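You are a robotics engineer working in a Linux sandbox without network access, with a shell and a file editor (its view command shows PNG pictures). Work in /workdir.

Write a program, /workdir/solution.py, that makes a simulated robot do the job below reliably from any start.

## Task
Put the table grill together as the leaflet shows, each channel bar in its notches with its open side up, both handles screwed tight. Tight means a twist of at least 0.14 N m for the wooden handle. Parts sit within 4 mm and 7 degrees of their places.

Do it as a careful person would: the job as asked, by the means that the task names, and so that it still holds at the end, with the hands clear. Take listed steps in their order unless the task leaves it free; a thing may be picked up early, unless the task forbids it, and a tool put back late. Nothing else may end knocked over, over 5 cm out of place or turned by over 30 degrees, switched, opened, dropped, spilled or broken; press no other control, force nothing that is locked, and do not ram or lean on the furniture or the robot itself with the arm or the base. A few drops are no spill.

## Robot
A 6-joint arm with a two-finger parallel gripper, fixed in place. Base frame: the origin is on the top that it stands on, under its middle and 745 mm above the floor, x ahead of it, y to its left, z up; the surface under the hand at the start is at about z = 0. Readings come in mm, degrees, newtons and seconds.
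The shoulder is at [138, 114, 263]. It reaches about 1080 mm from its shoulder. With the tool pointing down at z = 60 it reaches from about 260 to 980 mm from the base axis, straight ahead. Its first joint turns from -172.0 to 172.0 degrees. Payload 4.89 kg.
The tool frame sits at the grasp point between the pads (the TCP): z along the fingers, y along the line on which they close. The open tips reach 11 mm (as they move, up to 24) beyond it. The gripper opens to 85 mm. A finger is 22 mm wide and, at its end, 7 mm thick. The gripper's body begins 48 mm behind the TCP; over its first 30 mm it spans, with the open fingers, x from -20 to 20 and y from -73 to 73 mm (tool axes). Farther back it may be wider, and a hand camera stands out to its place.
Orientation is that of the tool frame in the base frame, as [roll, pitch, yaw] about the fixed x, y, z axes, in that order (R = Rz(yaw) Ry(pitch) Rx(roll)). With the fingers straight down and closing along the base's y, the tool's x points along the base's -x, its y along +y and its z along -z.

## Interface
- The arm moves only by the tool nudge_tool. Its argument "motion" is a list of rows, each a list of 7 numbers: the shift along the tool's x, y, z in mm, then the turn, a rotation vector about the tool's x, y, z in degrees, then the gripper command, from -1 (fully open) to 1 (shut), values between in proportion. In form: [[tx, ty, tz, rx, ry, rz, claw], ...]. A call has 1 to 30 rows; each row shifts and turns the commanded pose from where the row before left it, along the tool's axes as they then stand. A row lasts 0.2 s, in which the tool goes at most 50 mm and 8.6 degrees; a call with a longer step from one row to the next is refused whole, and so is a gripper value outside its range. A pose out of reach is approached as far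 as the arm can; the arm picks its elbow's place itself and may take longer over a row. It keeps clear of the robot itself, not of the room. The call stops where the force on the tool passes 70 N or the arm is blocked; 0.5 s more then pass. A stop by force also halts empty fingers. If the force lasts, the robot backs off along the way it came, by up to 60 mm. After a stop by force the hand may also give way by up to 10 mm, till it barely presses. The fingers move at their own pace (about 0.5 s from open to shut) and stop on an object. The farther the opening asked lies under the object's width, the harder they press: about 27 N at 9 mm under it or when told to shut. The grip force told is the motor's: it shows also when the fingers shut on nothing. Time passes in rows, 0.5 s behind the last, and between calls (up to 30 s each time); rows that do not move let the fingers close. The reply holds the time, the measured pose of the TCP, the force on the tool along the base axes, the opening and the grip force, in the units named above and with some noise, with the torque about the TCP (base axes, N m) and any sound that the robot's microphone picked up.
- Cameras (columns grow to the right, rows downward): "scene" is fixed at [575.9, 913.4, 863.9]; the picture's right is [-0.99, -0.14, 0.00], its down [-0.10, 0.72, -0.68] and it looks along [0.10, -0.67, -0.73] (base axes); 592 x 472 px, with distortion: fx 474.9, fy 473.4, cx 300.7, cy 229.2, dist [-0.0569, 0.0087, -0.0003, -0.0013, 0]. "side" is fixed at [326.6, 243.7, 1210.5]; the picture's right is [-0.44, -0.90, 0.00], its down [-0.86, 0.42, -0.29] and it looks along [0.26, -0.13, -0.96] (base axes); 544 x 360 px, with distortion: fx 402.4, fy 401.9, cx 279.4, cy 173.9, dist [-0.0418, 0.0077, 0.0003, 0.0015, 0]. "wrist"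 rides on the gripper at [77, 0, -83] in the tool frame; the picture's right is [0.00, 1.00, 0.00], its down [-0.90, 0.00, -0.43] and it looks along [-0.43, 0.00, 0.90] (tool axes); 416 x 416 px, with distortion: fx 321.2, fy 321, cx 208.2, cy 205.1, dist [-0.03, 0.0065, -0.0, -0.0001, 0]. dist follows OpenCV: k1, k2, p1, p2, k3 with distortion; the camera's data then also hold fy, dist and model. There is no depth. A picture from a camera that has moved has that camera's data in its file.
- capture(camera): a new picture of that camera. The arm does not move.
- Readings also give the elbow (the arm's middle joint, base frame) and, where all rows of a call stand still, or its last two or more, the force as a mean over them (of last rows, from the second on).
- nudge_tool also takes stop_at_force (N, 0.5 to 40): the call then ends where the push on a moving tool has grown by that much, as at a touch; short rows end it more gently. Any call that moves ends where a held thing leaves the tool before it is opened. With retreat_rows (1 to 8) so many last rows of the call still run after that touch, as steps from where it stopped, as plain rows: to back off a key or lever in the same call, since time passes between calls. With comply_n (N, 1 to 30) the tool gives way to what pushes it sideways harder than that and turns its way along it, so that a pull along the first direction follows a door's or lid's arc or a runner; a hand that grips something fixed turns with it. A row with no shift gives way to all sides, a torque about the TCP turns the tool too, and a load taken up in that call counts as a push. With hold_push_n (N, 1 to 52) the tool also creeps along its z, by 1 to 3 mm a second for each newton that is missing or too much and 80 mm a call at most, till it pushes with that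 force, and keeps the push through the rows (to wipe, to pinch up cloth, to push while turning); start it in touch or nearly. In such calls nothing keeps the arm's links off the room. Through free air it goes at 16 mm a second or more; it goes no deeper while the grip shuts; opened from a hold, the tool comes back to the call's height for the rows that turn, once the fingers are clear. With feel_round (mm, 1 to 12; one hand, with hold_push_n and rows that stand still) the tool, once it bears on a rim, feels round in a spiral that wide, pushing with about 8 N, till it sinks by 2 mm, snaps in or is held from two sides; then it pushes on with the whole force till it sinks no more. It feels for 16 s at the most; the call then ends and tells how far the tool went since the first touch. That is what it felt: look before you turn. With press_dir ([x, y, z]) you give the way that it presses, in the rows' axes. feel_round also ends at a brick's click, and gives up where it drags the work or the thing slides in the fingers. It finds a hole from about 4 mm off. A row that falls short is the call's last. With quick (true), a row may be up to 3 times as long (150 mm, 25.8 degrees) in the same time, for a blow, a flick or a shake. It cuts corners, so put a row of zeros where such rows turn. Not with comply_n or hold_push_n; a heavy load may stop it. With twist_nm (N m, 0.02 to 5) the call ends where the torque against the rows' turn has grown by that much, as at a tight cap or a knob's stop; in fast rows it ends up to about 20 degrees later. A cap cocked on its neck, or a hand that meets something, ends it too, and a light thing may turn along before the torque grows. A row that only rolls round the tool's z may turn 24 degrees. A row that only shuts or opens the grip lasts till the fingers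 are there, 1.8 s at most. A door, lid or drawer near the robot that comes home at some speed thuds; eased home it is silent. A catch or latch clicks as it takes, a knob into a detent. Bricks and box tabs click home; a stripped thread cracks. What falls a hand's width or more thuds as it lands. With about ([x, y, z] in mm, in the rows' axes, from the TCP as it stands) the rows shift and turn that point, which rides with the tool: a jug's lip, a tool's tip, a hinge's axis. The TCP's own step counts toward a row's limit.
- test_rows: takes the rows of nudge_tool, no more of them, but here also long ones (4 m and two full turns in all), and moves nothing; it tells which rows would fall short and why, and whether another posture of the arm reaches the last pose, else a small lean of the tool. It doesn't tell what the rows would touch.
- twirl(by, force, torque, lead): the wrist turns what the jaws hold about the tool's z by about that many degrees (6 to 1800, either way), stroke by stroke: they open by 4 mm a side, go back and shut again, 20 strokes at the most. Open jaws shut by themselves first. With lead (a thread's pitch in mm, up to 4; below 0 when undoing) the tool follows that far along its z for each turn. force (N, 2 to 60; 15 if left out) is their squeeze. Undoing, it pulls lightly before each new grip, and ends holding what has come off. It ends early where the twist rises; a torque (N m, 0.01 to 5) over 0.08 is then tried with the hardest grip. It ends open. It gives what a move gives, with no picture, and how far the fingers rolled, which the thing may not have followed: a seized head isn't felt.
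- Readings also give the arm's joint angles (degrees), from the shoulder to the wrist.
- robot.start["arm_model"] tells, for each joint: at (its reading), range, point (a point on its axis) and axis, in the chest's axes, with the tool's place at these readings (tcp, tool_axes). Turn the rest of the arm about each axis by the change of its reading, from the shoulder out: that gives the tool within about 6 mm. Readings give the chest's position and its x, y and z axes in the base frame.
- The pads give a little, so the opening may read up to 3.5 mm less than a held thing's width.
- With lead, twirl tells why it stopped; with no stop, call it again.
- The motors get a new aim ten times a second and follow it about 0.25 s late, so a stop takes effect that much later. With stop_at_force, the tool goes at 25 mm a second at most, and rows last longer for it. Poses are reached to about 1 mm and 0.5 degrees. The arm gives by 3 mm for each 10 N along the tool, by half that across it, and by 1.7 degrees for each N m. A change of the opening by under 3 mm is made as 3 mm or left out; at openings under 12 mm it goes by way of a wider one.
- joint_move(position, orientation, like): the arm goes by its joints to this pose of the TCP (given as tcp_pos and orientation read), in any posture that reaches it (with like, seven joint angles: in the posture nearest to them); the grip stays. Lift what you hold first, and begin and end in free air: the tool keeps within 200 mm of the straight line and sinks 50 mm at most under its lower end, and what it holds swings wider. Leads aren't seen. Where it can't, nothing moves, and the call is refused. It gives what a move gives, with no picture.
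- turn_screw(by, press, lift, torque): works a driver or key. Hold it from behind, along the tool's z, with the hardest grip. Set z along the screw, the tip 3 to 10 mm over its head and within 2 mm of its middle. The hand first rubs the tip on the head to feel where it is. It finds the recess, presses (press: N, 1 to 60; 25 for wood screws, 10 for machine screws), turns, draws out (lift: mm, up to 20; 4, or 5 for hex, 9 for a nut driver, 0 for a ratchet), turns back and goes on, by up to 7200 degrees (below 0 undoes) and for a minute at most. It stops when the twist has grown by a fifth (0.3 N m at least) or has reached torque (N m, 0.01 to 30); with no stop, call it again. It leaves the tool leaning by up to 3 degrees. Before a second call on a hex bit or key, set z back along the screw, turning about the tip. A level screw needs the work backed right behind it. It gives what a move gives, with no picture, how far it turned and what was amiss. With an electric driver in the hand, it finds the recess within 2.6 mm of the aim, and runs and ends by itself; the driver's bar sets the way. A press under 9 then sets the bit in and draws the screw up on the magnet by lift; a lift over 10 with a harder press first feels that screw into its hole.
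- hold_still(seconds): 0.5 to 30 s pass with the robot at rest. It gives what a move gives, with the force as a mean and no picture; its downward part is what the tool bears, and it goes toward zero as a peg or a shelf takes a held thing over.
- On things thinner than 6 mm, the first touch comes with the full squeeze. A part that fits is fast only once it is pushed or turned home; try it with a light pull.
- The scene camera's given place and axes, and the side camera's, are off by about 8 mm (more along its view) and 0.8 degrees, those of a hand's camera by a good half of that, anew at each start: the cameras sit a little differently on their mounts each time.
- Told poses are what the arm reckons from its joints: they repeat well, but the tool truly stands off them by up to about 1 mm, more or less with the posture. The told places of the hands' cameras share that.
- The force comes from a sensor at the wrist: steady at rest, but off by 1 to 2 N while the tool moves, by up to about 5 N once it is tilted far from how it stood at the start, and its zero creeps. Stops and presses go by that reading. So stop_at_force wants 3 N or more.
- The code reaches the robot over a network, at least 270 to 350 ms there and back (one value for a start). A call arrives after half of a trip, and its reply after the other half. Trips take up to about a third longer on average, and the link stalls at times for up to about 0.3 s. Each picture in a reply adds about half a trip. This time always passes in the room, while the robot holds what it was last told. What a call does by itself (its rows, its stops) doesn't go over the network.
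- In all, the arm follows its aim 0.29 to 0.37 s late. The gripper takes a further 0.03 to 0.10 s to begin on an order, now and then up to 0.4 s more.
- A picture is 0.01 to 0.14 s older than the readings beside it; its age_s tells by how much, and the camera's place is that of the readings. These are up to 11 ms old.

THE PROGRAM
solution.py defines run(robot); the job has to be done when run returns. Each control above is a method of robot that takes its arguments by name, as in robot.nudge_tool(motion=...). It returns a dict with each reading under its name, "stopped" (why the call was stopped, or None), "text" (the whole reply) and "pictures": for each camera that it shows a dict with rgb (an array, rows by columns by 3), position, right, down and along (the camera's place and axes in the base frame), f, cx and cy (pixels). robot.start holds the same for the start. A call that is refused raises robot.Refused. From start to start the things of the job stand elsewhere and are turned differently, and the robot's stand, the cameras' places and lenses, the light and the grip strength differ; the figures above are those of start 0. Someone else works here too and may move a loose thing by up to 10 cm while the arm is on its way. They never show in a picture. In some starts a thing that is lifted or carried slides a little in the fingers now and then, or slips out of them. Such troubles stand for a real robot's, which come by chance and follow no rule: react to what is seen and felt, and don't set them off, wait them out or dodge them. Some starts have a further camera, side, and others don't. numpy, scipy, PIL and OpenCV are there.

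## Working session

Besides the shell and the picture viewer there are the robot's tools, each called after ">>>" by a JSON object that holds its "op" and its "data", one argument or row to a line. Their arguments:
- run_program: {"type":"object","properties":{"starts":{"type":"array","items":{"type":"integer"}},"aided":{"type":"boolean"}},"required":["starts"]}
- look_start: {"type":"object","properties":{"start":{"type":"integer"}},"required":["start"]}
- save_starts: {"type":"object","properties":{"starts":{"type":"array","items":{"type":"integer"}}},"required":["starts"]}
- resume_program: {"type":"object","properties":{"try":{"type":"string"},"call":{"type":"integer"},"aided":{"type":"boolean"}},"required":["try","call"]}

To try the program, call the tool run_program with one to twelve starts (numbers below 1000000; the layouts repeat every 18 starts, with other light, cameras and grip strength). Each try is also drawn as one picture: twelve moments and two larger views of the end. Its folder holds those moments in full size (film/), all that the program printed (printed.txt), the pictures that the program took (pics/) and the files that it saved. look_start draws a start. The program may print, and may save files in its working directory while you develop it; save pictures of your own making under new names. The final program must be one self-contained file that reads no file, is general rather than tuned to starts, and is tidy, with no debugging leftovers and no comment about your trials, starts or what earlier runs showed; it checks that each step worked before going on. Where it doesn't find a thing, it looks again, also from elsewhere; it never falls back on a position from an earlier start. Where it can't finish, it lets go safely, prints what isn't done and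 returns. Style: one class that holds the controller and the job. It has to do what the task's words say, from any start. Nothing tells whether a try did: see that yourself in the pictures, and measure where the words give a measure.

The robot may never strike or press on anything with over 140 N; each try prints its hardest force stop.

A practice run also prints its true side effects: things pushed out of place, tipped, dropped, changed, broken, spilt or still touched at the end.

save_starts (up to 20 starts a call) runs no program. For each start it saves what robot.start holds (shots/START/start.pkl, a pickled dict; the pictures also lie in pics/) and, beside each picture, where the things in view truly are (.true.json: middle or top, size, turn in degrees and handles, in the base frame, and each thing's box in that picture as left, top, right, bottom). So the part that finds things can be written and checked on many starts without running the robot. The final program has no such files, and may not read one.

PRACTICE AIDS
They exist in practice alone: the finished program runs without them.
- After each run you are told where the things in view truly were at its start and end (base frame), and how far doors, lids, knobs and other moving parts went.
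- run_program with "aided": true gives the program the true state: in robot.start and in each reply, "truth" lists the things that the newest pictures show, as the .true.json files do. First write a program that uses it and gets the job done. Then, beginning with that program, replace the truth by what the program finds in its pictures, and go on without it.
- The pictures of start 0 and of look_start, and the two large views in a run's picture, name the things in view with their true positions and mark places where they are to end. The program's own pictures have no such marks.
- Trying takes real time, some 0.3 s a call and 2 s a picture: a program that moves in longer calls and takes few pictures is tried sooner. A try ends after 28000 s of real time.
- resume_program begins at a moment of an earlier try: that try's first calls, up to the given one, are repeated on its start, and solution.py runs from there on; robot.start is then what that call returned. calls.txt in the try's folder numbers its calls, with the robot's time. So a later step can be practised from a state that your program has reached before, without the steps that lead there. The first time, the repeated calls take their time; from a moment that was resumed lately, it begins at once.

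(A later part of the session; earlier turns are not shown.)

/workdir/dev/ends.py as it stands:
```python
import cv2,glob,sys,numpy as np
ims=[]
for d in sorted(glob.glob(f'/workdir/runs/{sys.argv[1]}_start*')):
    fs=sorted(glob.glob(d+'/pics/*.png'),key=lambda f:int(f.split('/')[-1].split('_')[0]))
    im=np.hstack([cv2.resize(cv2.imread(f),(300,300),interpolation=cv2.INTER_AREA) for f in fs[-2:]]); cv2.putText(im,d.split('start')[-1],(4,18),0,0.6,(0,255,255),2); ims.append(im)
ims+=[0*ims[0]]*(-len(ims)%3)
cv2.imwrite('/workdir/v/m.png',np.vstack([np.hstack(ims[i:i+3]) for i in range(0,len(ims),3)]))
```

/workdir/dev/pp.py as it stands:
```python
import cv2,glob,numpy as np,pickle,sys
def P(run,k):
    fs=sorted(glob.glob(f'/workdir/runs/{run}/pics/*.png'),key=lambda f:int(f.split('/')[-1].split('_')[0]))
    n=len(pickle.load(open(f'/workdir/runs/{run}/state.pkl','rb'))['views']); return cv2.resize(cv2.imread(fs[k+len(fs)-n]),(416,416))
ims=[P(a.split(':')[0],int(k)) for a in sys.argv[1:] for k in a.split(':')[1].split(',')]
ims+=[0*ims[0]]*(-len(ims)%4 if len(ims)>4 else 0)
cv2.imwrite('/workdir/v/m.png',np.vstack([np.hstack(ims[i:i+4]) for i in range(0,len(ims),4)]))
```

View /workdir/v/m.png

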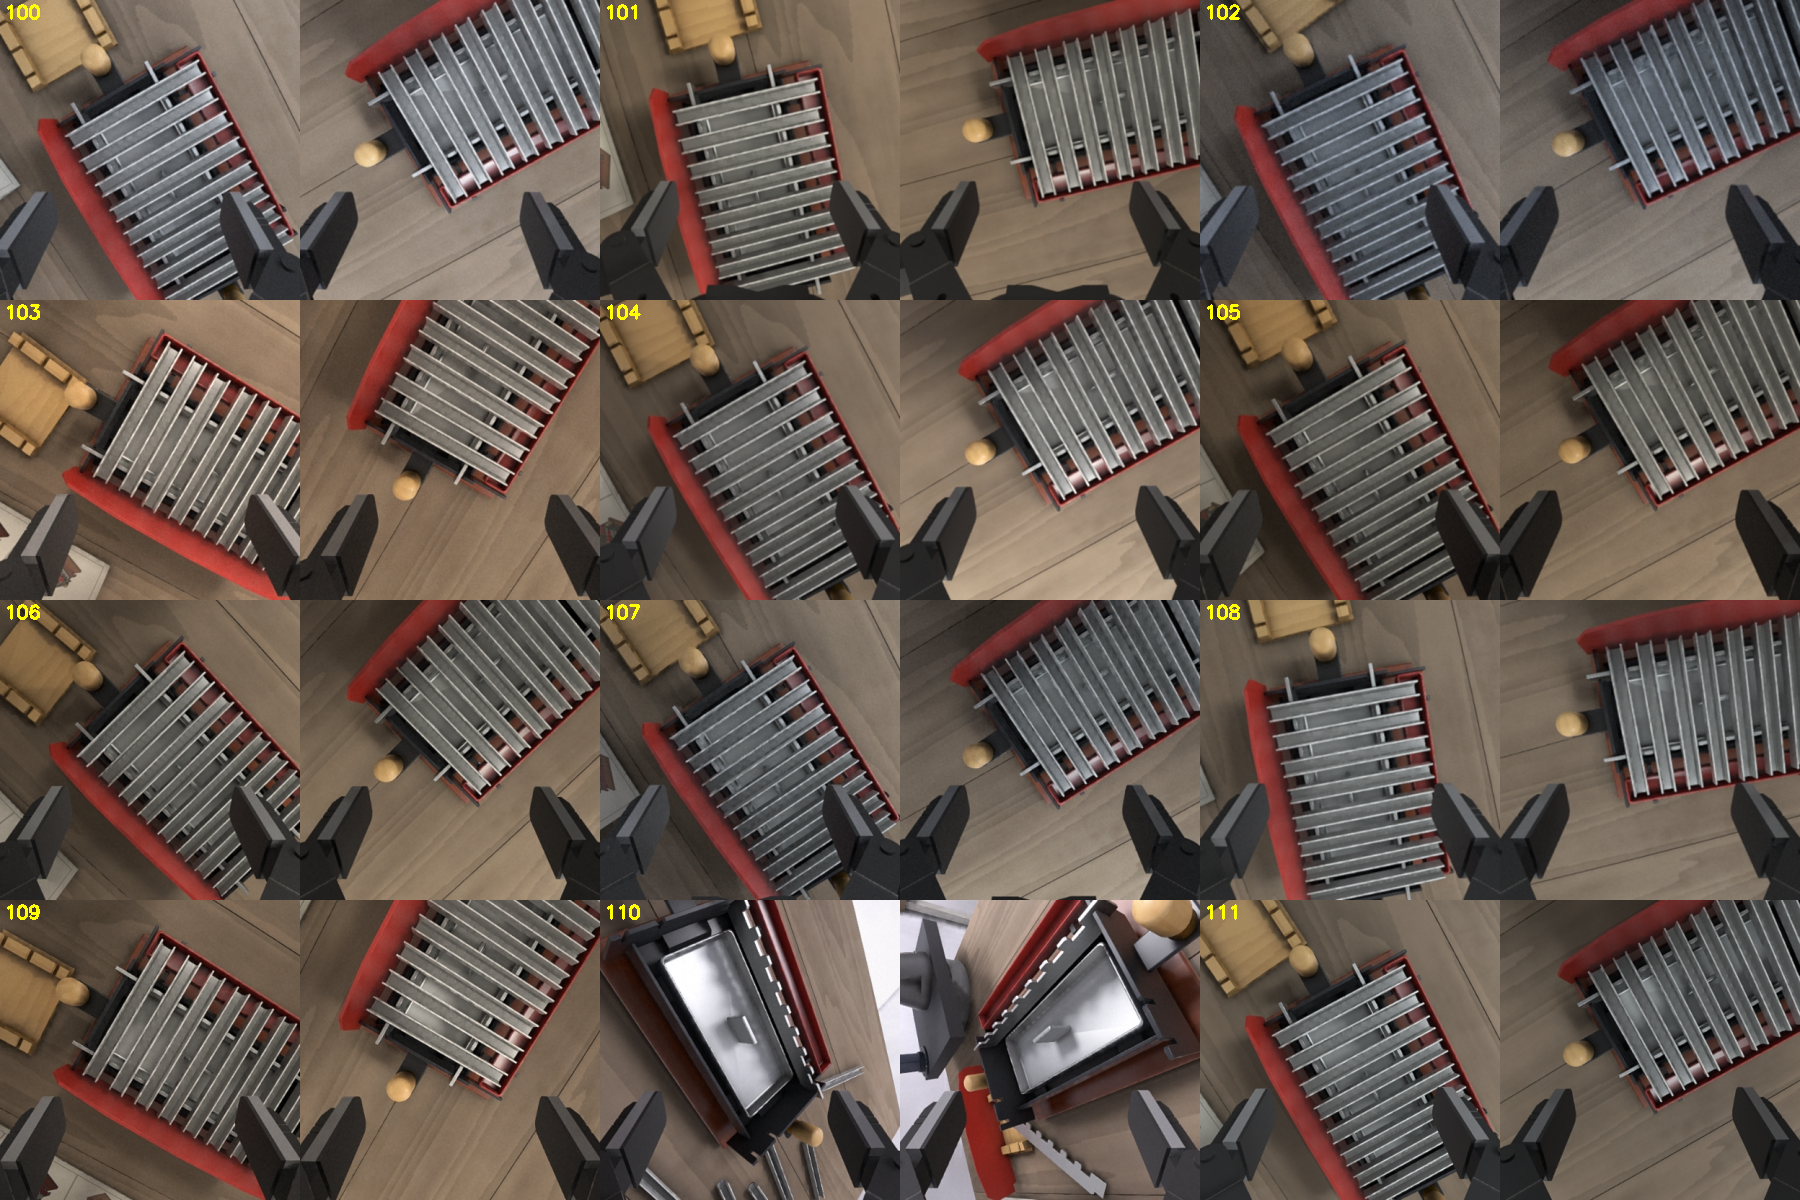

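>>> {"op": "run_program", "data": {
  "starts": [112,113,114,115,116,117,118,119,120,121,122,123]
}}

```text
start 112: the program ran to its end; ended at 1331 s after 663 calls; force stops 0; side effects: none; picture: runs/031_start112/film.png
truly, at the start (base frame, mm): table grill firebox middle [550.0, -280.0, 51.0], turned -180.0 degrees; ember pan middle [81.0, -362.0, 21.0], turned -50.0 degrees; grease gutter middle [605.0, -2.0, 9.0], turned 133.0 degrees; notched rail middle [314.0, -319.0, 26.0], turned -93.0 degrees; notched rail middle [272.0, -317.0, 26.0], turned -93.0 degrees; wind shield middle [230.0, -315.0, 49.0], turned -93.0 degrees; channel bar middle [895.0, -215.0, 8.0], turned -90.0 degrees; channel bar middle [638.0, -501.0, 8.0], turned -177.0 degrees; channel bar middle [882.0, -285.0, 8.0], turned 88.0 degrees; channel bar middle [825.0, 4.0, 8.0], turned 163.0 degrees; channel bar middle [934.0, -342.0, 8.0], turned 82.0 degrees; channel bar middle [758.0, -509.0, 8.0], turned 94.0 degrees; channel bar middle [925.0, -416.0, 8.0], turned -92.0 degrees; channel bar middle [954.0, -549.0, 8.0], turned -167.0 degrees; wooden handle middle [745.0, -106.0, 14.0], turned -97.0 degrees; wooden handle middle [426.0, -30.0, 14.0], turned 37.0 degrees
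truly, at the end (base frame, mm): table grill firebox middle [550.0, -279.0, 51.0], turned 180.0 degrees; ember pan middle [551.0, -295.0, 61.0], turned 0.0 degrees; grease gutter middle [551.0, -196.0, 77.0], turned 180.0 degrees; notched rail middle [550.0, -339.0, 92.0], turned 0.0 degrees; notched rail middle [551.0, -244.0, 87.0], turned 0.0 degrees; wind shield middle [548.0, -373.0, 116.0], turned 0.0 degrees; channel bar middle [567.0, -279.0, 104.0], turned 180.0 degrees; channel bar middle [599.0, -279.0, 104.0], turned 0.0 degrees; channel bar middle [502.0, -279.0, 104.0], turned -180.0 degrees; channel bar middle [631.0, -280.0, 104.0], turned 0.0 degrees; channel bar middle [470.0, -278.0, 104.0], turned 180.0 degrees; channel bar middle [534.0, -278.0, 104.0], turned 0.0 degrees; channel bar middle [438.0, -278.0, 104.0], turned 0.0 degrees; channel bar middle [663.0, -277.0, 104.0], turned 0.0 degrees; wooden handle middle [728.0, -293.0, 93.0], turned 34.0 degrees; wooden handle middle [372.0, -291.0, 93.0], turned 33.0 degrees
the grill is put together

start 113: the program ran to its end; ended at 1344 s after 699 calls; force stops 0; side effects: none; picture: runs/031_start113/film.png
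truly, at the start (base frame, mm): table grill firebox middle [350.0, -510.0, 51.0], turned -85.0 degrees; ember pan middle [300.0, -920.0, 21.0], turned 0.0 degrees; grease gutter middle [59.0, -437.0, 9.0], turned -55.0 degrees; notched rail middle [395.0, -746.0, 26.0], turned 0.0 degrees; notched rail middle [395.0, -788.0, 26.0], turned 0.0 degrees; wind shield middle [395.0, -830.0, 49.0], turned 0.0 degrees; channel bar middle [295.0, -182.0, 8.0], turned 6.0 degrees; channel bar middle [421.0, -163.0, 8.0], turned 19.0 degrees; channel bar middle [232.0, -115.0, 8.0], turned -167.0 degrees; channel bar middle [474.0, -280.0, 8.0], turned -92.0 degrees; channel bar middle [338.0, -189.0, 8.0], turned -179.0 degrees; channel bar middle [485.0, -155.0, 8.0], turned 0.0 degrees; channel bar middle [643.0, -113.0, 8.0], turned -99.0 degrees; channel bar middle [660.0, -308.0, 8.0], turned -176.0 degrees; wooden handle middle [156.0, -251.0, 14.0], turned -42.0 degrees; wooden handle middle [99.0, -838.0, 14.0], turned -144.0 degrees
truly, at the end (base frame, mm): table grill firebox middle [350.0, -509.0, 51.0], turned -85.0 degrees; ember pan middle [366.0, -509.0, 61.0], turned -85.0 degrees; grease gutter middle [267.0, -517.0, 77.0], turned 96.0 degrees; notched rail middle [315.0, -513.0, 87.0], turned -85.0 degrees; notched rail middle [410.0, -504.0, 92.0], turned 95.0 degrees; wind shield middle [444.0, -501.0, 116.0], turned 95.0 degrees; channel bar middle [345.0, -430.0, 104.0], turned 95.0 degrees; channel bar middle [350.0, -493.0, 104.0], turned -84.0 degrees; channel bar middle [339.0, -398.0, 104.0], turned -84.0 degrees; channel bar middle [355.0, -557.0, 104.0], turned 96.0 degrees; channel bar middle [348.0, -462.0, 104.0], turned -85.0 degrees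; channel bar middle [352.0, -525.0, 104.0], turned -85.0 degrees; channel bar middle [357.0, -589.0, 104.0], turned 95.0 degrees; channel bar middle [361.0, -621.0, 104.0], turned 95.0 degrees; wooden handle middle [380.0, -685.0, 93.0], turned 142.0 degrees; wooden handle middle [346.0, -331.0, 93.0], turned 143.0 degrees
the grill is put together

start 114: the program ran to its end; ended at 1294 s after 643 calls; force stops 0; side effects: none; picture: runs/031_start114/film.png
truly, at the start (base frame, mm): table grill firebox middle [497.0, -319.0, 51.0], turned 179.0 degrees; ember pan middle [33.0, -347.0, 21.0], turned -90.0 degrees; grease gutter middle [481.0, -163.0, 9.0], turned -180.0 degrees; notched rail middle [260.0, -399.0, 26.0], turned -94.0 degrees; notched rail middle [218.0, -396.0, 26.0], turned -94.0 degrees; wind shield middle [176.0, -393.0, 49.0], turned -94.0 degrees; channel bar middle [806.0, -274.0, 8.0], turned 118.0 degrees; channel bar middle [788.0, -114.0, 8.0], turned 109.0 degrees; channel bar middle [722.0, -671.0, 8.0], turned -71.0 degrees; channel bar middle [938.0, -247.0, 8.0], turned -166.0 degrees; channel bar middle [887.0, -395.0, 8.0], turned -101.0 degrees; channel bar middle [805.0, -446.0, 8.0], turned 91.0 degrees; channel bar middle [568.0, -551.0, 8.0], turned 23.0 degrees; channel bar middle [710.0, -553.0, 8.0], turned -74.0 degrees; wooden handle middle [753.0, -379.0, 14.0], turned -76.0 degrees; wooden handle middle [441.0, -77.0, 14.0], turned 130.0 degrees
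truly, at the end (base frame, mm): table grill firebox middle [497.0, -319.0, 51.0], turned 179.0 degrees; ember pan middle [498.0, -335.0, 61.0], turned -1.0 degrees; grease gutter middle [499.0, -237.0, 77.0], turned -1.0 degrees; notched rail middle [497.0, -380.0, 92.0], turned -1.0 degrees; notched rail middle [498.0, -284.0, 87.0], turned 0.0 degrees; wind shield middle [496.0, -413.0, 116.0], turned -1.0 degrees; channel bar middle [546.0, -318.0, 104.0], turned 0.0 degrees; channel bar middle [610.0, -319.0, 104.0], turned 0.0 degrees; channel bar middle [385.0, -317.0, 104.0], turned 180.0 degrees; channel bar middle [450.0, -320.0, 104.0], turned 0.0 degrees; channel bar middle [418.0, -319.0, 104.0], turned 0.0 degrees; channel bar middle [482.0, -319.0, 104.0], turned 0.0 degrees; channel bar middle [578.0, -320.0, 104.0], turned 180.0 degrees; channel bar middle [514.0, -319.0, 104.0], turned 180.0 degrees; wooden handle middle [675.0, -334.0, 93.0], turned 38.0 degrees; wooden handle middle [319.0, -330.0, 93.0], turned 42.0 degrees
the grill is put together

start 115: the program ran to its end; ended at 1329 s after 794 calls; force stops 0; side effects: none; picture: runs/031_start115/film.png
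truly, at the start (base frame, mm): table grill firebox middle [307.0, -456.0, 51.0], turned -90.0 degrees; ember pan middle [316.0, -933.0, 21.0], turned 9.0 degrees; grease gutter middle [18.0, -560.0, 9.0], turned -83.0 degrees; notched rail middle [399.0, -727.0, 26.0], turned -15.0 degrees; notched rail middle [388.0, -768.0, 26.0], turned -15.0 degrees; wind shield middle [377.0, -808.0, 49.0], turned -15.0 degrees; channel bar middle [84.0, -287.0, 8.0], turned -176.0 degrees; channel bar middle [274.0, -75.0, 8.0], turned 26.0 degrees; channel bar middle [348.0, -155.0, 8.0], turned 1.0 degrees; channel bar middle [399.0, -135.0, 8.0], turned 176.0 degrees; channel bar middle [449.0, -137.0, 8.0], turned 1.0 degrees; channel bar middle [487.0, -192.0, 8.0], turned -2.0 degrees; channel bar middle [585.0, -372.0, 8.0], turned 114.0 degrees; channel bar middle [603.0, -174.0, 8.0], turned -45.0 degrees; wooden handle middle [182.0, -194.0, 14.0], turned 111.0 degrees; wooden handle middle [67.0, -760.0, 14.0], turned -153.0 degrees
truly, at the end (base frame, mm): table grill firebox middle [307.0, -456.0, 51.0], turned -90.0 degrees; ember pan middle [320.0, -454.0, 61.0], turned -90.0 degrees; grease gutter middle [223.0, -458.0, 77.0], turned -90.0 degrees; notched rail middle [272.0, -456.0, 87.0], turned -90.0 degrees; notched rail middle [366.0, -456.0, 92.0], turned 90.0 degrees; wind shield middle [400.0, -455.0, 116.0], turned -90.0 degrees; channel bar middle [305.0, -376.0, 104.0], turned -90.0 degrees; channel bar middle [304.0, -344.0, 104.0], turned 90.0 degrees; channel bar middle [305.0, -407.0, 104.0], turned 90.0 degrees; channel bar middle [306.0, -440.0, 104.0], turned 91.0 degrees; channel bar middle [305.0, -471.0, 104.0], turned -90.0 degrees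; channel bar middle [306.0, -504.0, 104.0], turned -90.0 degrees; channel bar middle [307.0, -568.0, 104.0], turned 90.0 degrees; channel bar middle [307.0, -536.0, 104.0], turned -90.0 degrees; wooden handle middle [321.0, -634.0, 93.0], turned 123.0 degrees; wooden handle middle [318.0, -278.0, 93.0], turned 131.0 degrees
the grill is put together

start 116: the program ran to its end; ended at 1279 s after 632 calls; force stops 0; side effects: none; picture: runs/031_start116/film.png
truly, at the start (base frame, mm): table grill firebox middle [602.0, 90.0, 51.0], turned -134.0 degrees; ember pan middle [249.0, -207.0, 21.0], turned -44.0 degrees; grease gutter middle [293.0, 129.0, 9.0], turned -107.0 degrees; notched rail middle [456.0, -89.0, 26.0], turned -46.0 degrees; notched rail middle [426.0, -118.0, 26.0], turned -46.0 degrees; wind shield middle [396.0, -147.0, 49.0], turned -46.0 degrees; channel bar middle [794.0, 529.0, 8.0], turned 106.0 degrees; channel bar middle [520.0, 291.0, 8.0], turned 143.0 degrees; channel bar middle [873.0, 379.0, 8.0], turned -44.0 degrees; channel bar middle [805.0, 416.0, 8.0], turned -43.0 degrees; channel bar middle [908.0, 244.0, 8.0], turned -54.0 degrees; channel bar middle [720.0, -10.0, 8.0], turned -38.0 degrees; channel bar middle [921.0, 128.0, 8.0], turned 133.0 degrees; channel bar middle [948.0, 52.0, 8.0], turned -51.0 degrees; wooden handle middle [594.0, 450.0, 14.0], turned -131.0 degrees; wooden handle middle [439.0, 379.0, 14.0], turned 138.0 degrees
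truly, at the end (base frame, mm): table grill firebox middle [601.0, 91.0, 51.0], turned -134.0 degrees; ember pan middle [613.0, 79.0, 61.0], turned 46.0 degrees; grease gutter middle [541.0, 148.0, 77.0], turned 46.0 degrees; notched rail middle [645.0, 49.0, 92.0], turned 46.0 degrees; notched rail middle [576.0, 115.0, 87.0], turned 46.0 degrees; wind shield middle [669.0, 26.0, 116.0], turned 46.0 degrees; channel bar middle [523.0, 11.0, 104.0], turned -134.0 degrees; channel bar middle [680.0, 171.0, 104.0], turned 46.0 degrees; channel bar middle [545.0, 34.0, 104.0], turned 46.0 degrees; channel bar middle [634.0, 126.0, 104.0], turned -134.0 degrees; channel bar middle [590.0, 79.0, 104.0], turned -134.0 degrees; channel bar middle [657.0, 149.0, 104.0], turned 46.0 degrees; channel bar middle [613.0, 103.0, 104.0], turned 46.0 degrees; channel bar middle [567.0, 56.0, 104.0], turned -134.0 degrees; wooden handle middle [735.0, 209.0, 93.0], turned 87.0 degrees; wooden handle middle [487.0, -46.0, 93.0], turned 65.0 degrees
the grill is put together

start 117: the program ran to its end; ended at 1264 s after 637 calls; force stops 0; side effects: none; picture: runs/031_start117/film.png
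truly, at the start (base frame, mm): table grill firebox middle [400.0, -330.0, 51.0], turned -180.0 degrees; ember pan middle [-63.0, -356.0, 21.0], turned -68.0 degrees; grease gutter middle [494.0, -43.0, 9.0], turned -9.0 degrees; notched rail middle [172.0, -393.0, 26.0], turned -90.0 degrees; notched rail middle [130.0, -394.0, 26.0], turned -90.0 degrees; wind shield middle [88.0, -394.0, 49.0], turned -90.0 degrees; channel bar middle [846.0, -151.0, 8.0], turned 170.0 degrees; channel bar middle [724.0, -264.0, 8.0], turned -70.0 degrees; channel bar middle [732.0, -332.0, 8.0], turned -87.0 degrees; channel bar middle [755.0, -390.0, 8.0], turned -80.0 degrees; channel bar middle [745.0, -441.0, 8.0], turned -90.0 degrees; channel bar middle [757.0, -485.0, 8.0], turned -89.0 degrees; channel bar middle [744.0, -647.0, 8.0], turned 158.0 degrees; channel bar middle [495.0, -630.0, 8.0], turned 124.0 degrees; wooden handle middle [309.0, -165.0, 14.0], turned -98.0 degrees; wooden handle middle [426.0, -134.0, 14.0], turned 98.0 degrees
truly, at the end (base frame, mm): table grill firebox middle [400.0, -329.0, 51.0], turned 180.0 degrees; ember pan middle [399.0, -344.0, 61.0], turned 0.0 degrees; grease gutter middle [401.0, -247.0, 77.0], turned 0.0 degrees; notched rail middle [400.0, -389.0, 92.0], turned 0.0 degrees; notched rail middle [400.0, -294.0, 87.0], turned 0.0 degrees; wind shield middle [399.0, -423.0, 116.0], turned 0.0 degrees; channel bar middle [385.0, -328.0, 104.0], turned 180.0 degrees; channel bar middle [512.0, -330.0, 104.0], turned 180.0 degrees; channel bar middle [481.0, -329.0, 104.0], turned 180.0 degrees; channel bar middle [416.0, -329.0, 104.0], turned 180.0 degrees; channel bar middle [352.0, -329.0, 104.0], turned 0.0 degrees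; channel bar middle [320.0, -329.0, 104.0], turned 0.0 degrees; channel bar middle [288.0, -328.0, 104.0], turned -1.0 degrees; channel bar middle [448.0, -329.0, 104.0], turned 0.0 degrees; wooden handle middle [222.0, -341.0, 93.0], turned 20.0 degrees; wooden handle middle [578.0, -343.0, 93.0], turned 39.0 degrees
the grill is put together

start 118: the program ran to its end; ended at 1348 s after 698 calls; force stops 0; side effects: none; picture: runs/031_start118/film.png
truly, at the start (base frame, mm): table grill firebox middle [550.0, -280.0, 51.0], turned -180.0 degrees; ember pan middle [114.0, -316.0, 21.0], turned -103.0 degrees; grease gutter middle [553.0, -13.0, 9.0], turned 46.0 degrees; notched rail middle [318.0, -331.0, 26.0], turned -91.0 degrees; notched rail middle [276.0, -330.0, 26.0], turned -91.0 degrees; wind shield middle [234.0, -329.0, 49.0], turned -91.0 degrees; channel bar middle [834.0, -70.0, 8.0], turned 155.0 degrees; channel bar middle [861.0, -258.0, 8.0], turned -90.0 degrees; channel bar middle [853.0, -310.0, 8.0], turned 95.0 degrees; channel bar middle [858.0, -420.0, 8.0], turned -156.0 degrees; channel bar middle [974.0, -160.0, 8.0], turned -60.0 degrees; channel bar middle [708.0, -445.0, 8.0], turned -87.0 degrees; channel bar middle [942.0, -556.0, 8.0], turned 81.0 degrees; channel bar middle [664.0, -598.0, 8.0], turned -39.0 degrees; wooden handle middle [967.0, -393.0, 14.0], turned -139.0 degrees; wooden handle middle [386.0, -37.0, 14.0], turned 161.0 degrees
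truly, at the end (base frame, mm): table grill firebox middle [549.0, -280.0, 51.0], turned 180.0 degrees; ember pan middle [549.0, -296.0, 61.0], turned 0.0 degrees; grease gutter middle [548.0, -198.0, 77.0], turned 180.0 degrees; notched rail middle [548.0, -340.0, 92.0], turned 0.0 degrees; notched rail middle [549.0, -245.0, 87.0], turned 0.0 degrees; wind shield middle [550.0, -374.0, 116.0], turned 0.0 degrees; channel bar middle [629.0, -281.0, 104.0], turned -1.0 degrees; channel bar middle [565.0, -280.0, 104.0], turned 180.0 degrees; channel bar middle [500.0, -280.0, 104.0], turned -1.0 degrees; channel bar middle [469.0, -279.0, 104.0], turned 0.0 degrees; channel bar middle [438.0, -278.0, 104.0], turned -1.0 degrees; channel bar middle [597.0, -281.0, 104.0], turned 180.0 degrees; channel bar middle [661.0, -280.0, 104.0], turned 180.0 degrees; channel bar middle [533.0, -281.0, 104.0], turned 179.0 degrees; wooden handle middle [727.0, -294.0, 93.0], turned -161.0 degrees; wooden handle middle [371.0, -292.0, 93.0], turned 51.0 degrees
the grill is put together

start 119: the program ran to its end; ended at 1817 s after 998 calls; force stops 0; side effects: none; picture: runs/031_start119/film.png
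truly, at the start (base frame, mm): table grill firebox middle [547.0, 154.0, 51.0], turned -136.0 degrees; ember pan middle [293.0, -206.0, 21.0], turned -38.0 degrees; grease gutter middle [336.0, 361.0, 9.0], turned 133.0 degrees; notched rail middle [388.0, -29.0, 26.0], turned -45.0 degrees; notched rail middle [359.0, -59.0, 26.0], turned -45.0 degrees; wind shield middle [329.0, -88.0, 49.0], turned -45.0 degrees; channel bar middle [820.0, 325.0, 8.0], turned -50.0 degrees; channel bar middle [709.0, 444.0, 8.0], turned -47.0 degrees; channel bar middle [515.0, 506.0, 8.0], turned 69.0 degrees; channel bar middle [811.0, 390.0, 8.0], turned -40.0 degrees; channel bar middle [751.0, 401.0, 8.0], turned -43.0 degrees; channel bar middle [925.0, 287.0, 8.0], turned 157.0 degrees; channel bar middle [755.0, 88.0, 8.0], turned -74.0 degrees; channel bar middle [1005.0, 183.0, 8.0], turned -173.0 degrees; wooden handle middle [609.0, 536.0, 14.0], turned 89.0 degrees; wooden handle middle [224.0, 226.0, 14.0], turned 163.0 degrees
truly, at the end (base frame, mm): table grill firebox middle [546.0, 154.0, 51.0], turned -136.0 degrees; ember pan middle [556.0, 143.0, 61.0], turned 44.0 degrees; grease gutter middle [489.0, 214.0, 77.0], turned -136.0 degrees; notched rail middle [587.0, 110.0, 92.0], turned 44.0 degrees; notched rail middle [522.0, 179.0, 87.0], turned 44.0 degrees; wind shield middle [611.0, 86.0, 116.0], turned 44.0 degrees; channel bar middle [511.0, 121.0, 104.0], turned -137.0 degrees; channel bar middle [557.0, 164.0, 104.0], turned -137.0 degrees; channel bar middle [628.0, 231.0, 104.0], turned -137.0 degrees; channel bar middle [535.0, 143.0, 104.0], turned -137.0 degrees; channel bar middle [580.0, 187.0, 104.0], turned 43.0 degrees; channel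 bar middle [489.0, 98.0, 104.0], turned -137.0 degrees; channel bar middle [604.0, 210.0, 104.0], turned -137.0 degrees; channel bar middle [466.0, 75.0, 104.0], turned 43.0 degrees; wooden handle middle [684.0, 268.0, 93.0], turned 82.0 degrees; wooden handle middle [426.0, 22.0, 93.0], turned 73.0 degrees
grease gutter: the fingers did not shut on it
grease gutter: it slipped out of the fingers
channel bar 3: it slipped out of the fingers
channel bar 5: it slipped out of the fingers
the grill is put together

start 120: the program ran to its end; ended at 1325 s after 650 calls; force stops 0; side effects: none; picture: runs/031_start120/film.png
truly, at the start (base frame, mm): table grill firebox middle [517.0, -361.0, 51.0], turned 175.0 degrees; ember pan middle [17.0, -369.0, 21.0], turned -115.0 degrees; grease gutter middle [554.0, -79.0, 9.0], turned -120.0 degrees; notched rail middle [261.0, -327.0, 26.0], turned -86.0 degrees; notched rail middle [219.0, -330.0, 26.0], turned -86.0 degrees; wind shield middle [178.0, -334.0, 49.0], turned -86.0 degrees; channel bar middle [867.0, -251.0, 8.0], turned -101.0 degrees; channel bar middle [843.0, -344.0, 8.0], turned -88.0 degrees; channel bar middle [720.0, -37.0, 8.0], turned 151.0 degrees; channel bar middle [848.0, -436.0, 8.0], turned -84.0 degrees; channel bar middle [866.0, -490.0, 8.0], turned 97.0 degrees; channel bar middle [557.0, -585.0, 8.0], turned 76.0 degrees; channel bar middle [934.0, -552.0, 8.0], turned 83.0 degrees; channel bar middle [692.0, -646.0, 8.0], turned -180.0 degrees; wooden handle middle [760.0, -180.0, 14.0], turned 51.0 degrees; wooden handle middle [362.0, -114.0, 14.0], turned -119.0 degrees
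truly, at the end (base frame, mm): table grill firebox middle [517.0, -360.0, 51.0], turned 175.0 degrees; ember pan middle [516.0, -374.0, 61.0], turned -5.0 degrees; grease gutter middle [526.0, -277.0, 77.0], turned -5.0 degrees; notched rail middle [512.0, -420.0, 92.0], turned -5.0 degrees; notched rail middle [520.0, -325.0, 87.0], turned -5.0 degrees; wind shield middle [510.0, -454.0, 116.0], turned -5.0 degrees; channel bar middle [534.0, -360.0, 104.0], turned -5.0 degrees; channel bar middle [502.0, -356.0, 104.0], turned 175.0 degrees; channel bar middle [597.0, -365.0, 104.0], turned -5.0 degrees; channel bar middle [469.0, -356.0, 104.0], turned -5.0 degrees; channel bar middle [406.0, -349.0, 104.0], turned 175.0 degrees; channel bar middle [566.0, -363.0, 104.0], turned 175.0 degrees; channel bar middle [629.0, -369.0, 104.0], turned 175.0 degrees; channel bar middle [438.0, -351.0, 104.0], turned -5.0 degrees; wooden handle middle [693.0, -389.0, 93.0], turned 29.0 degrees; wooden handle middle [339.0, -357.0, 93.0], turned 163.0 degrees
the grill is put together

start 121: the program ran to its end; ended at 1415 s after 668 calls; force stops 0; side effects: none; picture: runs/031_start121/film.png
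truly, at the start (base frame, mm): table grill firebox middle [444.0, -351.0, 51.0], turned -180.0 degrees; ember pan middle [-8.0, -344.0, 21.0], turned -74.0 degrees; grease gutter middle [359.0, -183.0, 9.0], turned -173.0 degrees; notched rail middle [207.0, -414.0, 26.0], turned -97.0 degrees; notched rail middle [165.0, -409.0, 26.0], turned -97.0 degrees; wind shield middle [124.0, -404.0, 49.0], turned -97.0 degrees; channel bar middle [825.0, -316.0, 8.0], turned 122.0 degrees; channel bar middle [668.0, -120.0, 8.0], turned 57.0 degrees; channel bar middle [684.0, -289.0, 8.0], turned 14.0 degrees; channel bar middle [884.0, -521.0, 8.0], turned -78.0 degrees; channel bar middle [740.0, -445.0, 8.0], turned -107.0 degrees; channel bar middle [695.0, -710.0, 8.0], turned -130.0 degrees; channel bar middle [576.0, -553.0, 8.0], turned 88.0 degrees; channel bar middle [833.0, -589.0, 8.0], turned -81.0 degrees; wooden handle middle [486.0, -98.0, 14.0], turned 101.0 degrees; wooden handle middle [376.0, -20.0, 14.0], turned 73.0 degrees
truly, at the end (base frame, mm): table grill firebox middle [444.0, -350.0, 51.0], turned -180.0 degrees; ember pan middle [443.0, -366.0, 61.0], turned 0.0 degrees; grease gutter middle [445.0, -267.0, 77.0], turned 0.0 degrees; notched rail middle [444.0, -410.0, 92.0], turned 0.0 degrees; notched rail middle [444.0, -315.0, 87.0], turned 0.0 degrees; wind shield middle [443.0, -445.0, 116.0], turned 0.0 degrees; channel bar middle [429.0, -350.0, 104.0], turned 0.0 degrees; channel bar middle [556.0, -350.0, 104.0], turned -180.0 degrees; channel bar middle [524.0, -349.0, 104.0], turned 180.0 degrees; channel bar middle [331.0, -351.0, 104.0], turned 0.0 degrees; channel bar middle [461.0, -350.0, 104.0], turned 0.0 degrees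; channel bar middle [396.0, -350.0, 104.0], turned -180.0 degrees; channel bar middle [493.0, -349.0, 104.0], turned -180.0 degrees; channel bar middle [365.0, -350.0, 104.0], turned 0.0 degrees; wooden handle middle [622.0, -363.0, 93.0], turned 35.0 degrees; wooden handle middle [266.0, -364.0, 93.0], turned 5.0 degrees
the grill is put together

start 122: the program ran to its end; ended at 1289 s after 654 calls; force stops 0; side effects: none; picture: runs/031_start122/film.png
truly, at the start (base frame, mm): table grill firebox middle [553.0, -230.0, 51.0], turned 179.0 degrees; ember pan middle [99.0, -325.0, 21.0], turned -93.0 degrees; grease gutter middle [558.0, 36.0, 9.0], turned 121.0 degrees; notched rail middle [306.0, -291.0, 26.0], turned -94.0 degrees; notched rail middle [264.0, -288.0, 26.0], turned -94.0 degrees; wind shield middle [222.0, -285.0, 49.0], turned -94.0 degrees; channel bar middle [921.0, -36.0, 8.0], turned 2.0 degrees; channel bar middle [931.0, -179.0, 8.0], turned -84.0 degrees; channel bar middle [755.0, 17.0, 8.0], turned -126.0 degrees; channel bar middle [801.0, -559.0, 8.0], turned -176.0 degrees; channel bar middle [906.0, -268.0, 8.0], turned 59.0 degrees; channel bar middle [498.0, -404.0, 8.0], turned 96.0 degrees; channel bar middle [698.0, -574.0, 8.0], turned 143.0 degrees; channel bar middle [979.0, -463.0, 8.0], turned 0.0 degrees; wooden handle middle [843.0, -114.0, 14.0], turned 97.0 degrees; wooden handle middle [363.0, 29.0, 14.0], turned -87.0 degrees
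truly, at the end (base frame, mm): table grill firebox middle [553.0, -230.0, 51.0], turned 179.0 degrees; ember pan middle [551.0, -246.0, 61.0], turned -1.0 degrees; grease gutter middle [555.0, -146.0, 77.0], turned 179.0 degrees; notched rail middle [552.0, -289.0, 92.0], turned -1.0 degrees; notched rail middle [553.0, -194.0, 87.0], turned -1.0 degrees; wind shield middle [551.0, -324.0, 116.0], turned -1.0 degrees; channel bar middle [537.0, -229.0, 104.0], turned 179.0 degrees; channel bar middle [473.0, -229.0, 104.0], turned 179.0 degrees; channel bar middle [633.0, -229.0, 104.0], turned 0.0 degrees; channel bar middle [440.0, -228.0, 104.0], turned 0.0 degrees; channel bar middle [504.0, -228.0, 104.0], turned 180.0 degrees; channel bar middle [665.0, -231.0, 104.0], turned -1.0 degrees; channel bar middle [569.0, -230.0, 104.0], turned -1.0 degrees; channel bar middle [600.0, -231.0, 104.0], turned -1.0 degrees; wooden handle middle [730.0, -245.0, 93.0], turned 44.0 degrees; wooden handle middle [374.0, -241.0, 93.0], turned -19.0 degrees
the grill is put together

start 123: the program ran to its end; ended at 1461 s after 748 calls; force stops 1, the hardest at 70 N; side effects: none; picture: runs/031_start123/film.png
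truly, at the start (base frame, mm): table grill firebox middle [550.0, -280.0, 51.0], turned -180.0 degrees; ember pan middle [58.0, -309.0, 21.0], turned -33.0 degrees; grease gutter middle [631.0, -125.0, 9.0], turned 1.0 degrees; notched rail middle [307.0, -294.0, 26.0], turned -93.0 degrees; notched rail middle [265.0, -292.0, 26.0], turned -93.0 degrees; wind shield middle [223.0, -290.0, 49.0], turned -93.0 degrees; channel bar middle [902.0, -200.0, 8.0], turned -96.0 degrees; channel bar middle [867.0, -243.0, 8.0], turned -89.0 degrees; channel bar middle [1005.0, -312.0, 8.0], turned 107.0 degrees; channel bar middle [830.0, 7.0, 8.0], turned 98.0 degrees; channel bar middle [891.0, -379.0, 8.0], turned -94.0 degrees; channel bar middle [892.0, -480.0, 8.0], turned 121.0 degrees; channel bar middle [677.0, -560.0, 8.0], turned -57.0 degrees; channel bar middle [872.0, -586.0, 8.0], turned 82.0 degrees; wooden handle middle [631.0, -53.0, 14.0], turned -72.0 degrees; wooden handle middle [384.0, -121.0, 14.0], turned -123.0 degrees
truly, at the end (base frame, mm): table grill firebox middle [550.0, -280.0, 51.0], turned 180.0 degrees; ember pan middle [549.0, -295.0, 61.0], turned 0.0 degrees; grease gutter middle [551.0, -196.0, 77.0], turned 180.0 degrees; notched rail middle [549.0, -340.0, 92.0], turned 0.0 degrees; notched rail middle [551.0, -245.0, 87.0], turned -1.0 degrees; wind shield middle [548.0, -374.0, 116.0], turned 0.0 degrees; channel bar middle [534.0, -280.0, 104.0], turned 0.0 degrees; channel bar middle [566.0, -279.0, 104.0], turned 180.0 degrees; channel bar middle [438.0, -279.0, 104.0], turned 180.0 degrees; channel bar middle [630.0, -279.0, 104.0], turned -1.0 degrees; channel bar middle [502.0, -281.0, 104.0], turned -1.0 degrees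; channel bar middle [470.0, -280.0, 104.0], turned 179.0 degrees; channel bar middle [599.0, -280.0, 104.0], turned 179.0 degrees; channel bar middle [662.0, -279.0, 104.0], turned 180.0 degrees; wooden handle middle [728.0, -294.0, 93.0], turned 32.0 degrees; wooden handle middle [372.0, -292.0, 93.0], turned 69.0 degrees
right handle: the fingers met something
the grill is put together
```

```bash
cd /workdir && md5sum solution.py && python3 dev/ends.py 031; grep -n -B14 -A6 "70 N\|passed\|force on the tool pass" runs/027_start69/log.txt | cut -c1-230 | head -60; grep -n -i "stop\|force" runs/031_start123/calls.txt | head
```

```text
202ee67f0a5bc3e6595b37f7571d45d2  solution.py
49-[71 107s p17]    locate bar [0.96] ERR [-0.7  0.3  0. ] -2.0 tilt 0
50-[71 107s p17]    fit bar 1 q=0.64 moved [ 0.5 -0.   0.   0.   0.   1.5] ERR [-0.1  0.2  0. ] -0.5 tilt 0
51-[73 107s p17]   plan bar 136 cost 7.8 x 39 z 36 tilt 10 mis [-15.8   0.   -2.8] open 30 q [-43.  78.  29. 125.  97. 143.] [-11.  27. 127. 144.  92. -11.] 6.7s
52-[73 107s p17] PICK bar[ 872.1 -586.2    0. ]
53-[77 120s p18]    fit bar 1 q=0.67 moved [0.3 0.1 0.2 0.  0.  0.1] ERR [0.1 0.3 0.2] -0.4 tilt 0
54-[79 125s p18]    shut 17.2 20.6 [-0.2, -0.5, 2.0]
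55-[80 129s p18] PUT_DOWN
56-[87 149s p18]    nudge_tool ['stop_at_force=4'] row 13: PUSH [498.4, 39.9, 35.0] F [-0.1, 0.2, 0.1] [-0.02, 0.01, 0.01] gap 17.2   
57-[87 149s p18]    lowered bar [-0.6  0.2 -0.4 -0.1  0.1 -0.1]
58-[90 155s p18] ADVANCE upright
59-[90 155s p18] FIND handle[ 386.9 -120.1    0. ]
60-[97 164s p19]    locate handle [0.97] ERR [ 1.6 -1.8  0. ] 0.8 tilt 91
61-[103 164s p19]   plan handle 240 cost 1.0 x -12 z 30 tilt -30 mis [ 0. -0. -0.] open 40 q [ -65.   22.  149.  153.   65. -127.] [-16.  48.  93.  82. 104.  -8.] 0.5s
62-[103 164s p19] PICK handle[ 386.4 -120.6    0. ]
63:[110 182s p20]    nudge_tool ['stop_at_force=6'] row 7: the force on the tool passed its limit at 70 N (the readings are from after the stop) [379.5, -130.0, 63.4] F [-0.2, 0.6, 0.9] [-0.18, 0.02, -0.03] gap 40.3   
64-[110 182s p20] !! pick RuntimeError('the fingers met something')
65-[110 182s p20] !! advance RuntimeError('the fingers met something')
66-[110 182s p20] FREE_HAND
67-[112 186s p20] TAKE_STOCK
68-[160 242s p31] CALIBRATE
69-[180 268s p36]    fit firebox 5 q=0.55 moved [ 0.   0.1  0.   0.   0.  -0. ] ERR [-0.6  0.1 -0.5] -0.1 tilt 0
```

View /workdir/v/m.png

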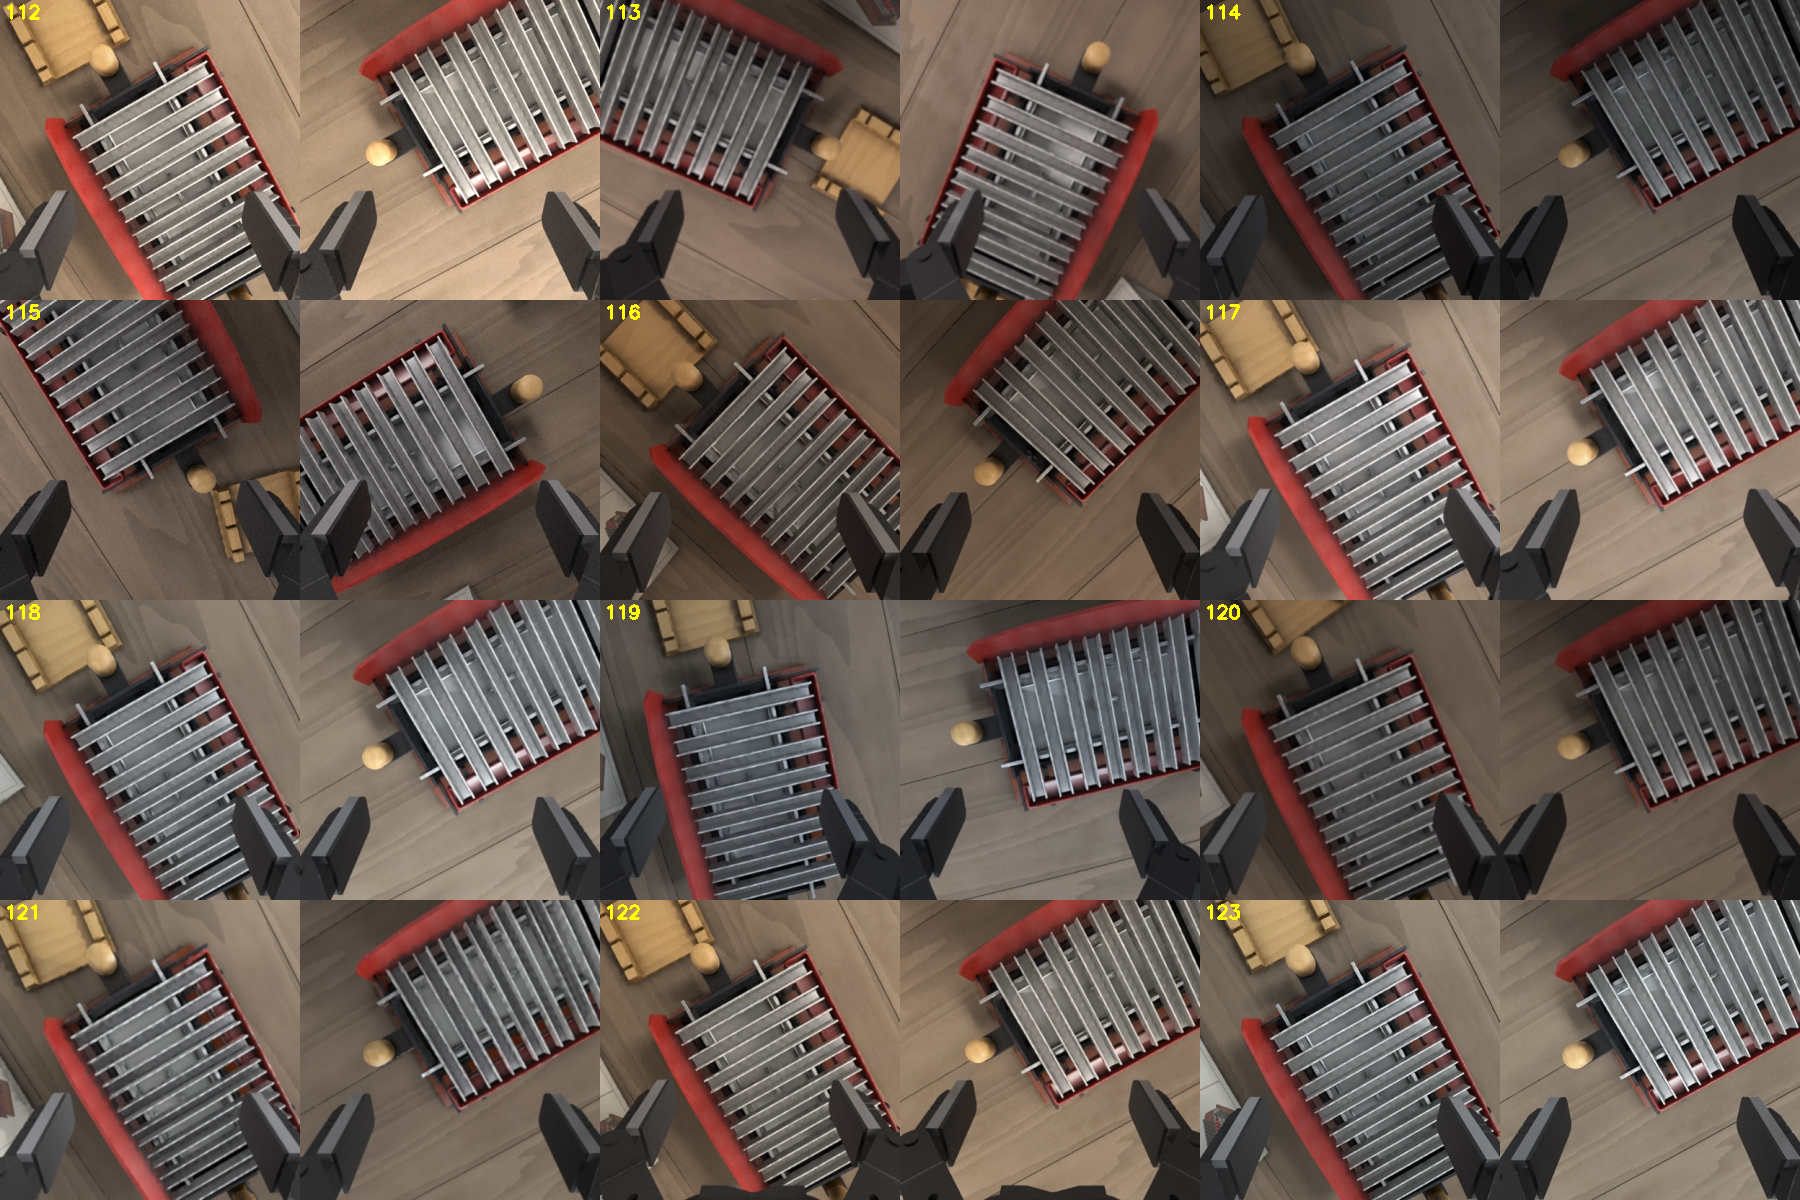

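```bash
cd /workdir && cat src/a_kin.py; python3 dev/pp.py 027_start69:19,20,21; ls runs/031_start123/film runs/030_start105/film; sed -n 95,116p runs/031_start123/calls.txt; grep -E "plan handle" runs/027_start69/log.txt | cut -c1-200
```

```text
# ----------------------------------------------------------------------------------------- the arm

UPPER_ARM, FOREARM, OFFSET, WRIST, HAND = 425.0, 392.0, 134.0, 100.0, 242.0
JOINT_LIMITS = np.array([[-108, -35, 14, -60, 20, -172], [108, 105, 157.5, 265, 150, 172]])
JOINT_COMFORT = np.array([[-92, -8, 35, 40, 50, -150], [85, 90, 146, 200, 130, 150]])
JOINT_SWEEP = np.array([16, 14, 9, 6, 5, 3])  # the farthest that anything moves for one degree


def links_for(joints, shoulder):
    """The frames along the arm at these joint angles; the last is the tool's."""
    swing, lean, elbow, pitch, side, roll = np.moveaxis(joints, -1, 0)
    return list(accumulate([frame(*shoulder, ry=lean, rz=swing), frame(z=UPPER_ARM, ry=elbow),
                            frame(z=FOREARM, ry=-pitch), frame(y=OFFSET), frame(x=WRIST, rx=-90 - side),
                            frame(z=HAND, rz=180 + roll)], np.matmul))


def joints_for(poses, shoulder):
    """The joint angles that give these tool poses with the elbow up; NaN where there are none."""
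    x, _, z, tcp = np.moveaxis(poses[..., :3, :], -1, 0)
    wrist = tcp - HAND * z - shoulder
    with np.errstate(invalid="ignore", divide="ignore"):
        swing = np.arctan2(wrist[..., 1], wrist[..., 0]) - np.arcsin(OFFSET / norm(wrist[..., :2], axis=-1))
        ahead = np.stack([np.cos(swing), np.sin(swing), 0 * swing], -1)
        left = np.cross([0, 0, 1], ahead)
        link = np.cross(z, left) / norm(np.cross(z, left), axis=-1, keepdims=True)
        out, up = np.vecdot(wrist - WRIST * link, ahead), (wrist - WRIST * link)[..., 2]
        elbow = np.arccos(np.minimum((out ** 2 + up ** 2 - UPPER_ARM ** 2 - FOREARM ** 2) / (2 * UPPER_ARM * FOREARM), 1))
        lean = np.arctan2(out, up) - np.arctan2(FOREARM * np.sin(elbow), UPPER_ARM + FOREARM * np.cos(elbow))
        pitch = lean + elbow + np.arctan2(link[..., 2], np.vecdot(link, ahead))
        roll = np.arctan2(np.vecdot(np.cross(x, link), z), -np.vecdot(x, link))
        return np.degrees(np.stack([swing, lean, elbow, pitch, np.arccos(np.vecdot(z, left)), roll], -1))


def strain(joints):
    """How near a posture is to the joints' limits: 0 when at ease, infinite beyond them."""
    shares = ((joints[..., None, :] - JOINT_COMFORT) / (JOINT_LIMITS - JOINT_COMFORT)).max(-2)
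    return np.where(shares.max(-1) < 1, (np.maximum(shares, 0) ** 2).sum(-1), np.inf)


def tube(start, end, radius):
    """Points on a row of balls."""
    spokes = np.array([spoke for spoke in product(range(-2, 3), repeat=3) if 2 in np.abs(spoke)])
    middles = np.linspace(start, end, 2 + int(norm(np.subtract(end, start)) / 40))
    return (middles[:, None] + radius * spokes / norm(spokes, axis=1, keepdims=True)).reshape(-1, 3)


# Points a safe way out from the elbow, the forearm and the three wrist links, each in its own frame.
LIMBS = [tube((0, 0, UPPER_ARM), (0, 150, UPPER_ARM), 65), tube((0, 7, 0), (0, 7, FOREARM), 50),
         tube((0, -30, 0), (0, OFFSET + 10, 0), 58), tube((-25, 0, 0), (WRIST + 28, 0, 0), 58),
         tube((0, 0, -32), (0, 0, 90), 58)]


def fingertip(gap):
    """How far the fingertips reach beyond the TCP."""
    return np.interp(gap, [16, 30, 50, 85], [24.3, 23.5, 20.8, 11.3])


def fingers(gap):
    """The shape of the two fingers in the tool frame: pads, their backs and the knuckles."""
    inner, tip = gap / 2, fingertip(gap)
    return frame(rz=90) @ np.array(pairs(
        box(inner, inner + 7.5, -11, 11, tip - 37.5, tip),
        box(inner + 7.5, inner + 13.5, -7.5, 7.5, tip - 55, tip - 9),
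        slab((inner + 13.5, tip - 22), (inner + 24, tip - 48), 12, 15),
        slab((inner + 29, tip - 50), (max(inner + 30, 68), -72), 28, 35)))


@lru_cache
def hand_points(gap):
    """Points on the fingers, the gripper's body and the camera, in the tool frame."""
    body = np.array([box(-24, 24, -48, 48, -78, -44), box(-40, 40, -44, 44, -140, -78),
                     box(-62, -40, -20, 20, -130, -80), box(40, 104, -19, 19, -126, -78)])
    return np.vstack([creases(fingers(gap), 5)[0], creases(body, 12)[0], *apply(fingers(gap), CUBE)])
runs/030_start105/film:
00_0s.png
01_44s.png
02_99s.png
03_156s.png
04_241s.png
05_377s.png
06_614s.png
07_813s.png
08_1009s.png
09_1178s.png
10_1452s.png
11_1788s.png

runs/031_start123/film:
00_0s.png
01_32s.png
02_86s.png
03_136s.png
04_192s.png
05_305s.png
06_470s.png
07_739s.png
08_868s.png
09_1017s.png
10_1255s.png
11_1461s.png
95 164.2 s nudge_tool
96 167.5 s nudge_tool
97 169.3 s nudge_tool
98 169.7 s capture
99 170.9 s test_rows
100 171.2 s test_rows
101 171.8 s test_rows
102 172.2 s test_rows
103 173.8 s nudge_tool
104 174.3 s test_rows
105 176.1 s nudge_tool
106 181.2 s nudge_tool
107 183.2 s nudge_tool
108 183.6 s capture
109 186.0 s nudge_tool
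110 187.2 s nudge_tool
111 190.6 s nudge_tool
112 192.1 s nudge_tool
113 192.5 s test_rows
114 192.9 s test_rows
115 194.7 s nudge_tool
116 198.1 s nudge_tool
[103 164s p19]   plan handle 240 cost 1.0 x -12 z 30 tilt -30 mis [ 0. -0. -0.] open 40 q [ -65.   22.  149.  153.   65. -127.] [-16.  48.  93.  82. 104.  -8.] 0.5s
[188 282s p37]   plan handle 240 cost 1.6 x -17 z 28 tilt 45 mis [-10.6   0.   10.6] open 54 q [-78.  28. 153. 154.  53.  49.] [ -43.   32.  123.  120.   59. -143.] 1.4s
[255 483s p44]   plan handle 240 cost 0.0 x -15 z 29 tilt 38 mis [ 0. -0. -0.] open 48 q [-30.  45.  93. 107.  67.  33.] [-32.  51. 129. 212.  46. -49.] 0.3s
[338 604s p62]   plan handle 240 cost 0.0 x -14 z 30 tilt -35 mis [-0.  0. -0.] open 48 q [ -23.   49.   85.  108.   65. -139.] [-9. 67. 49. 61. 98. -5.] 0.1s
```

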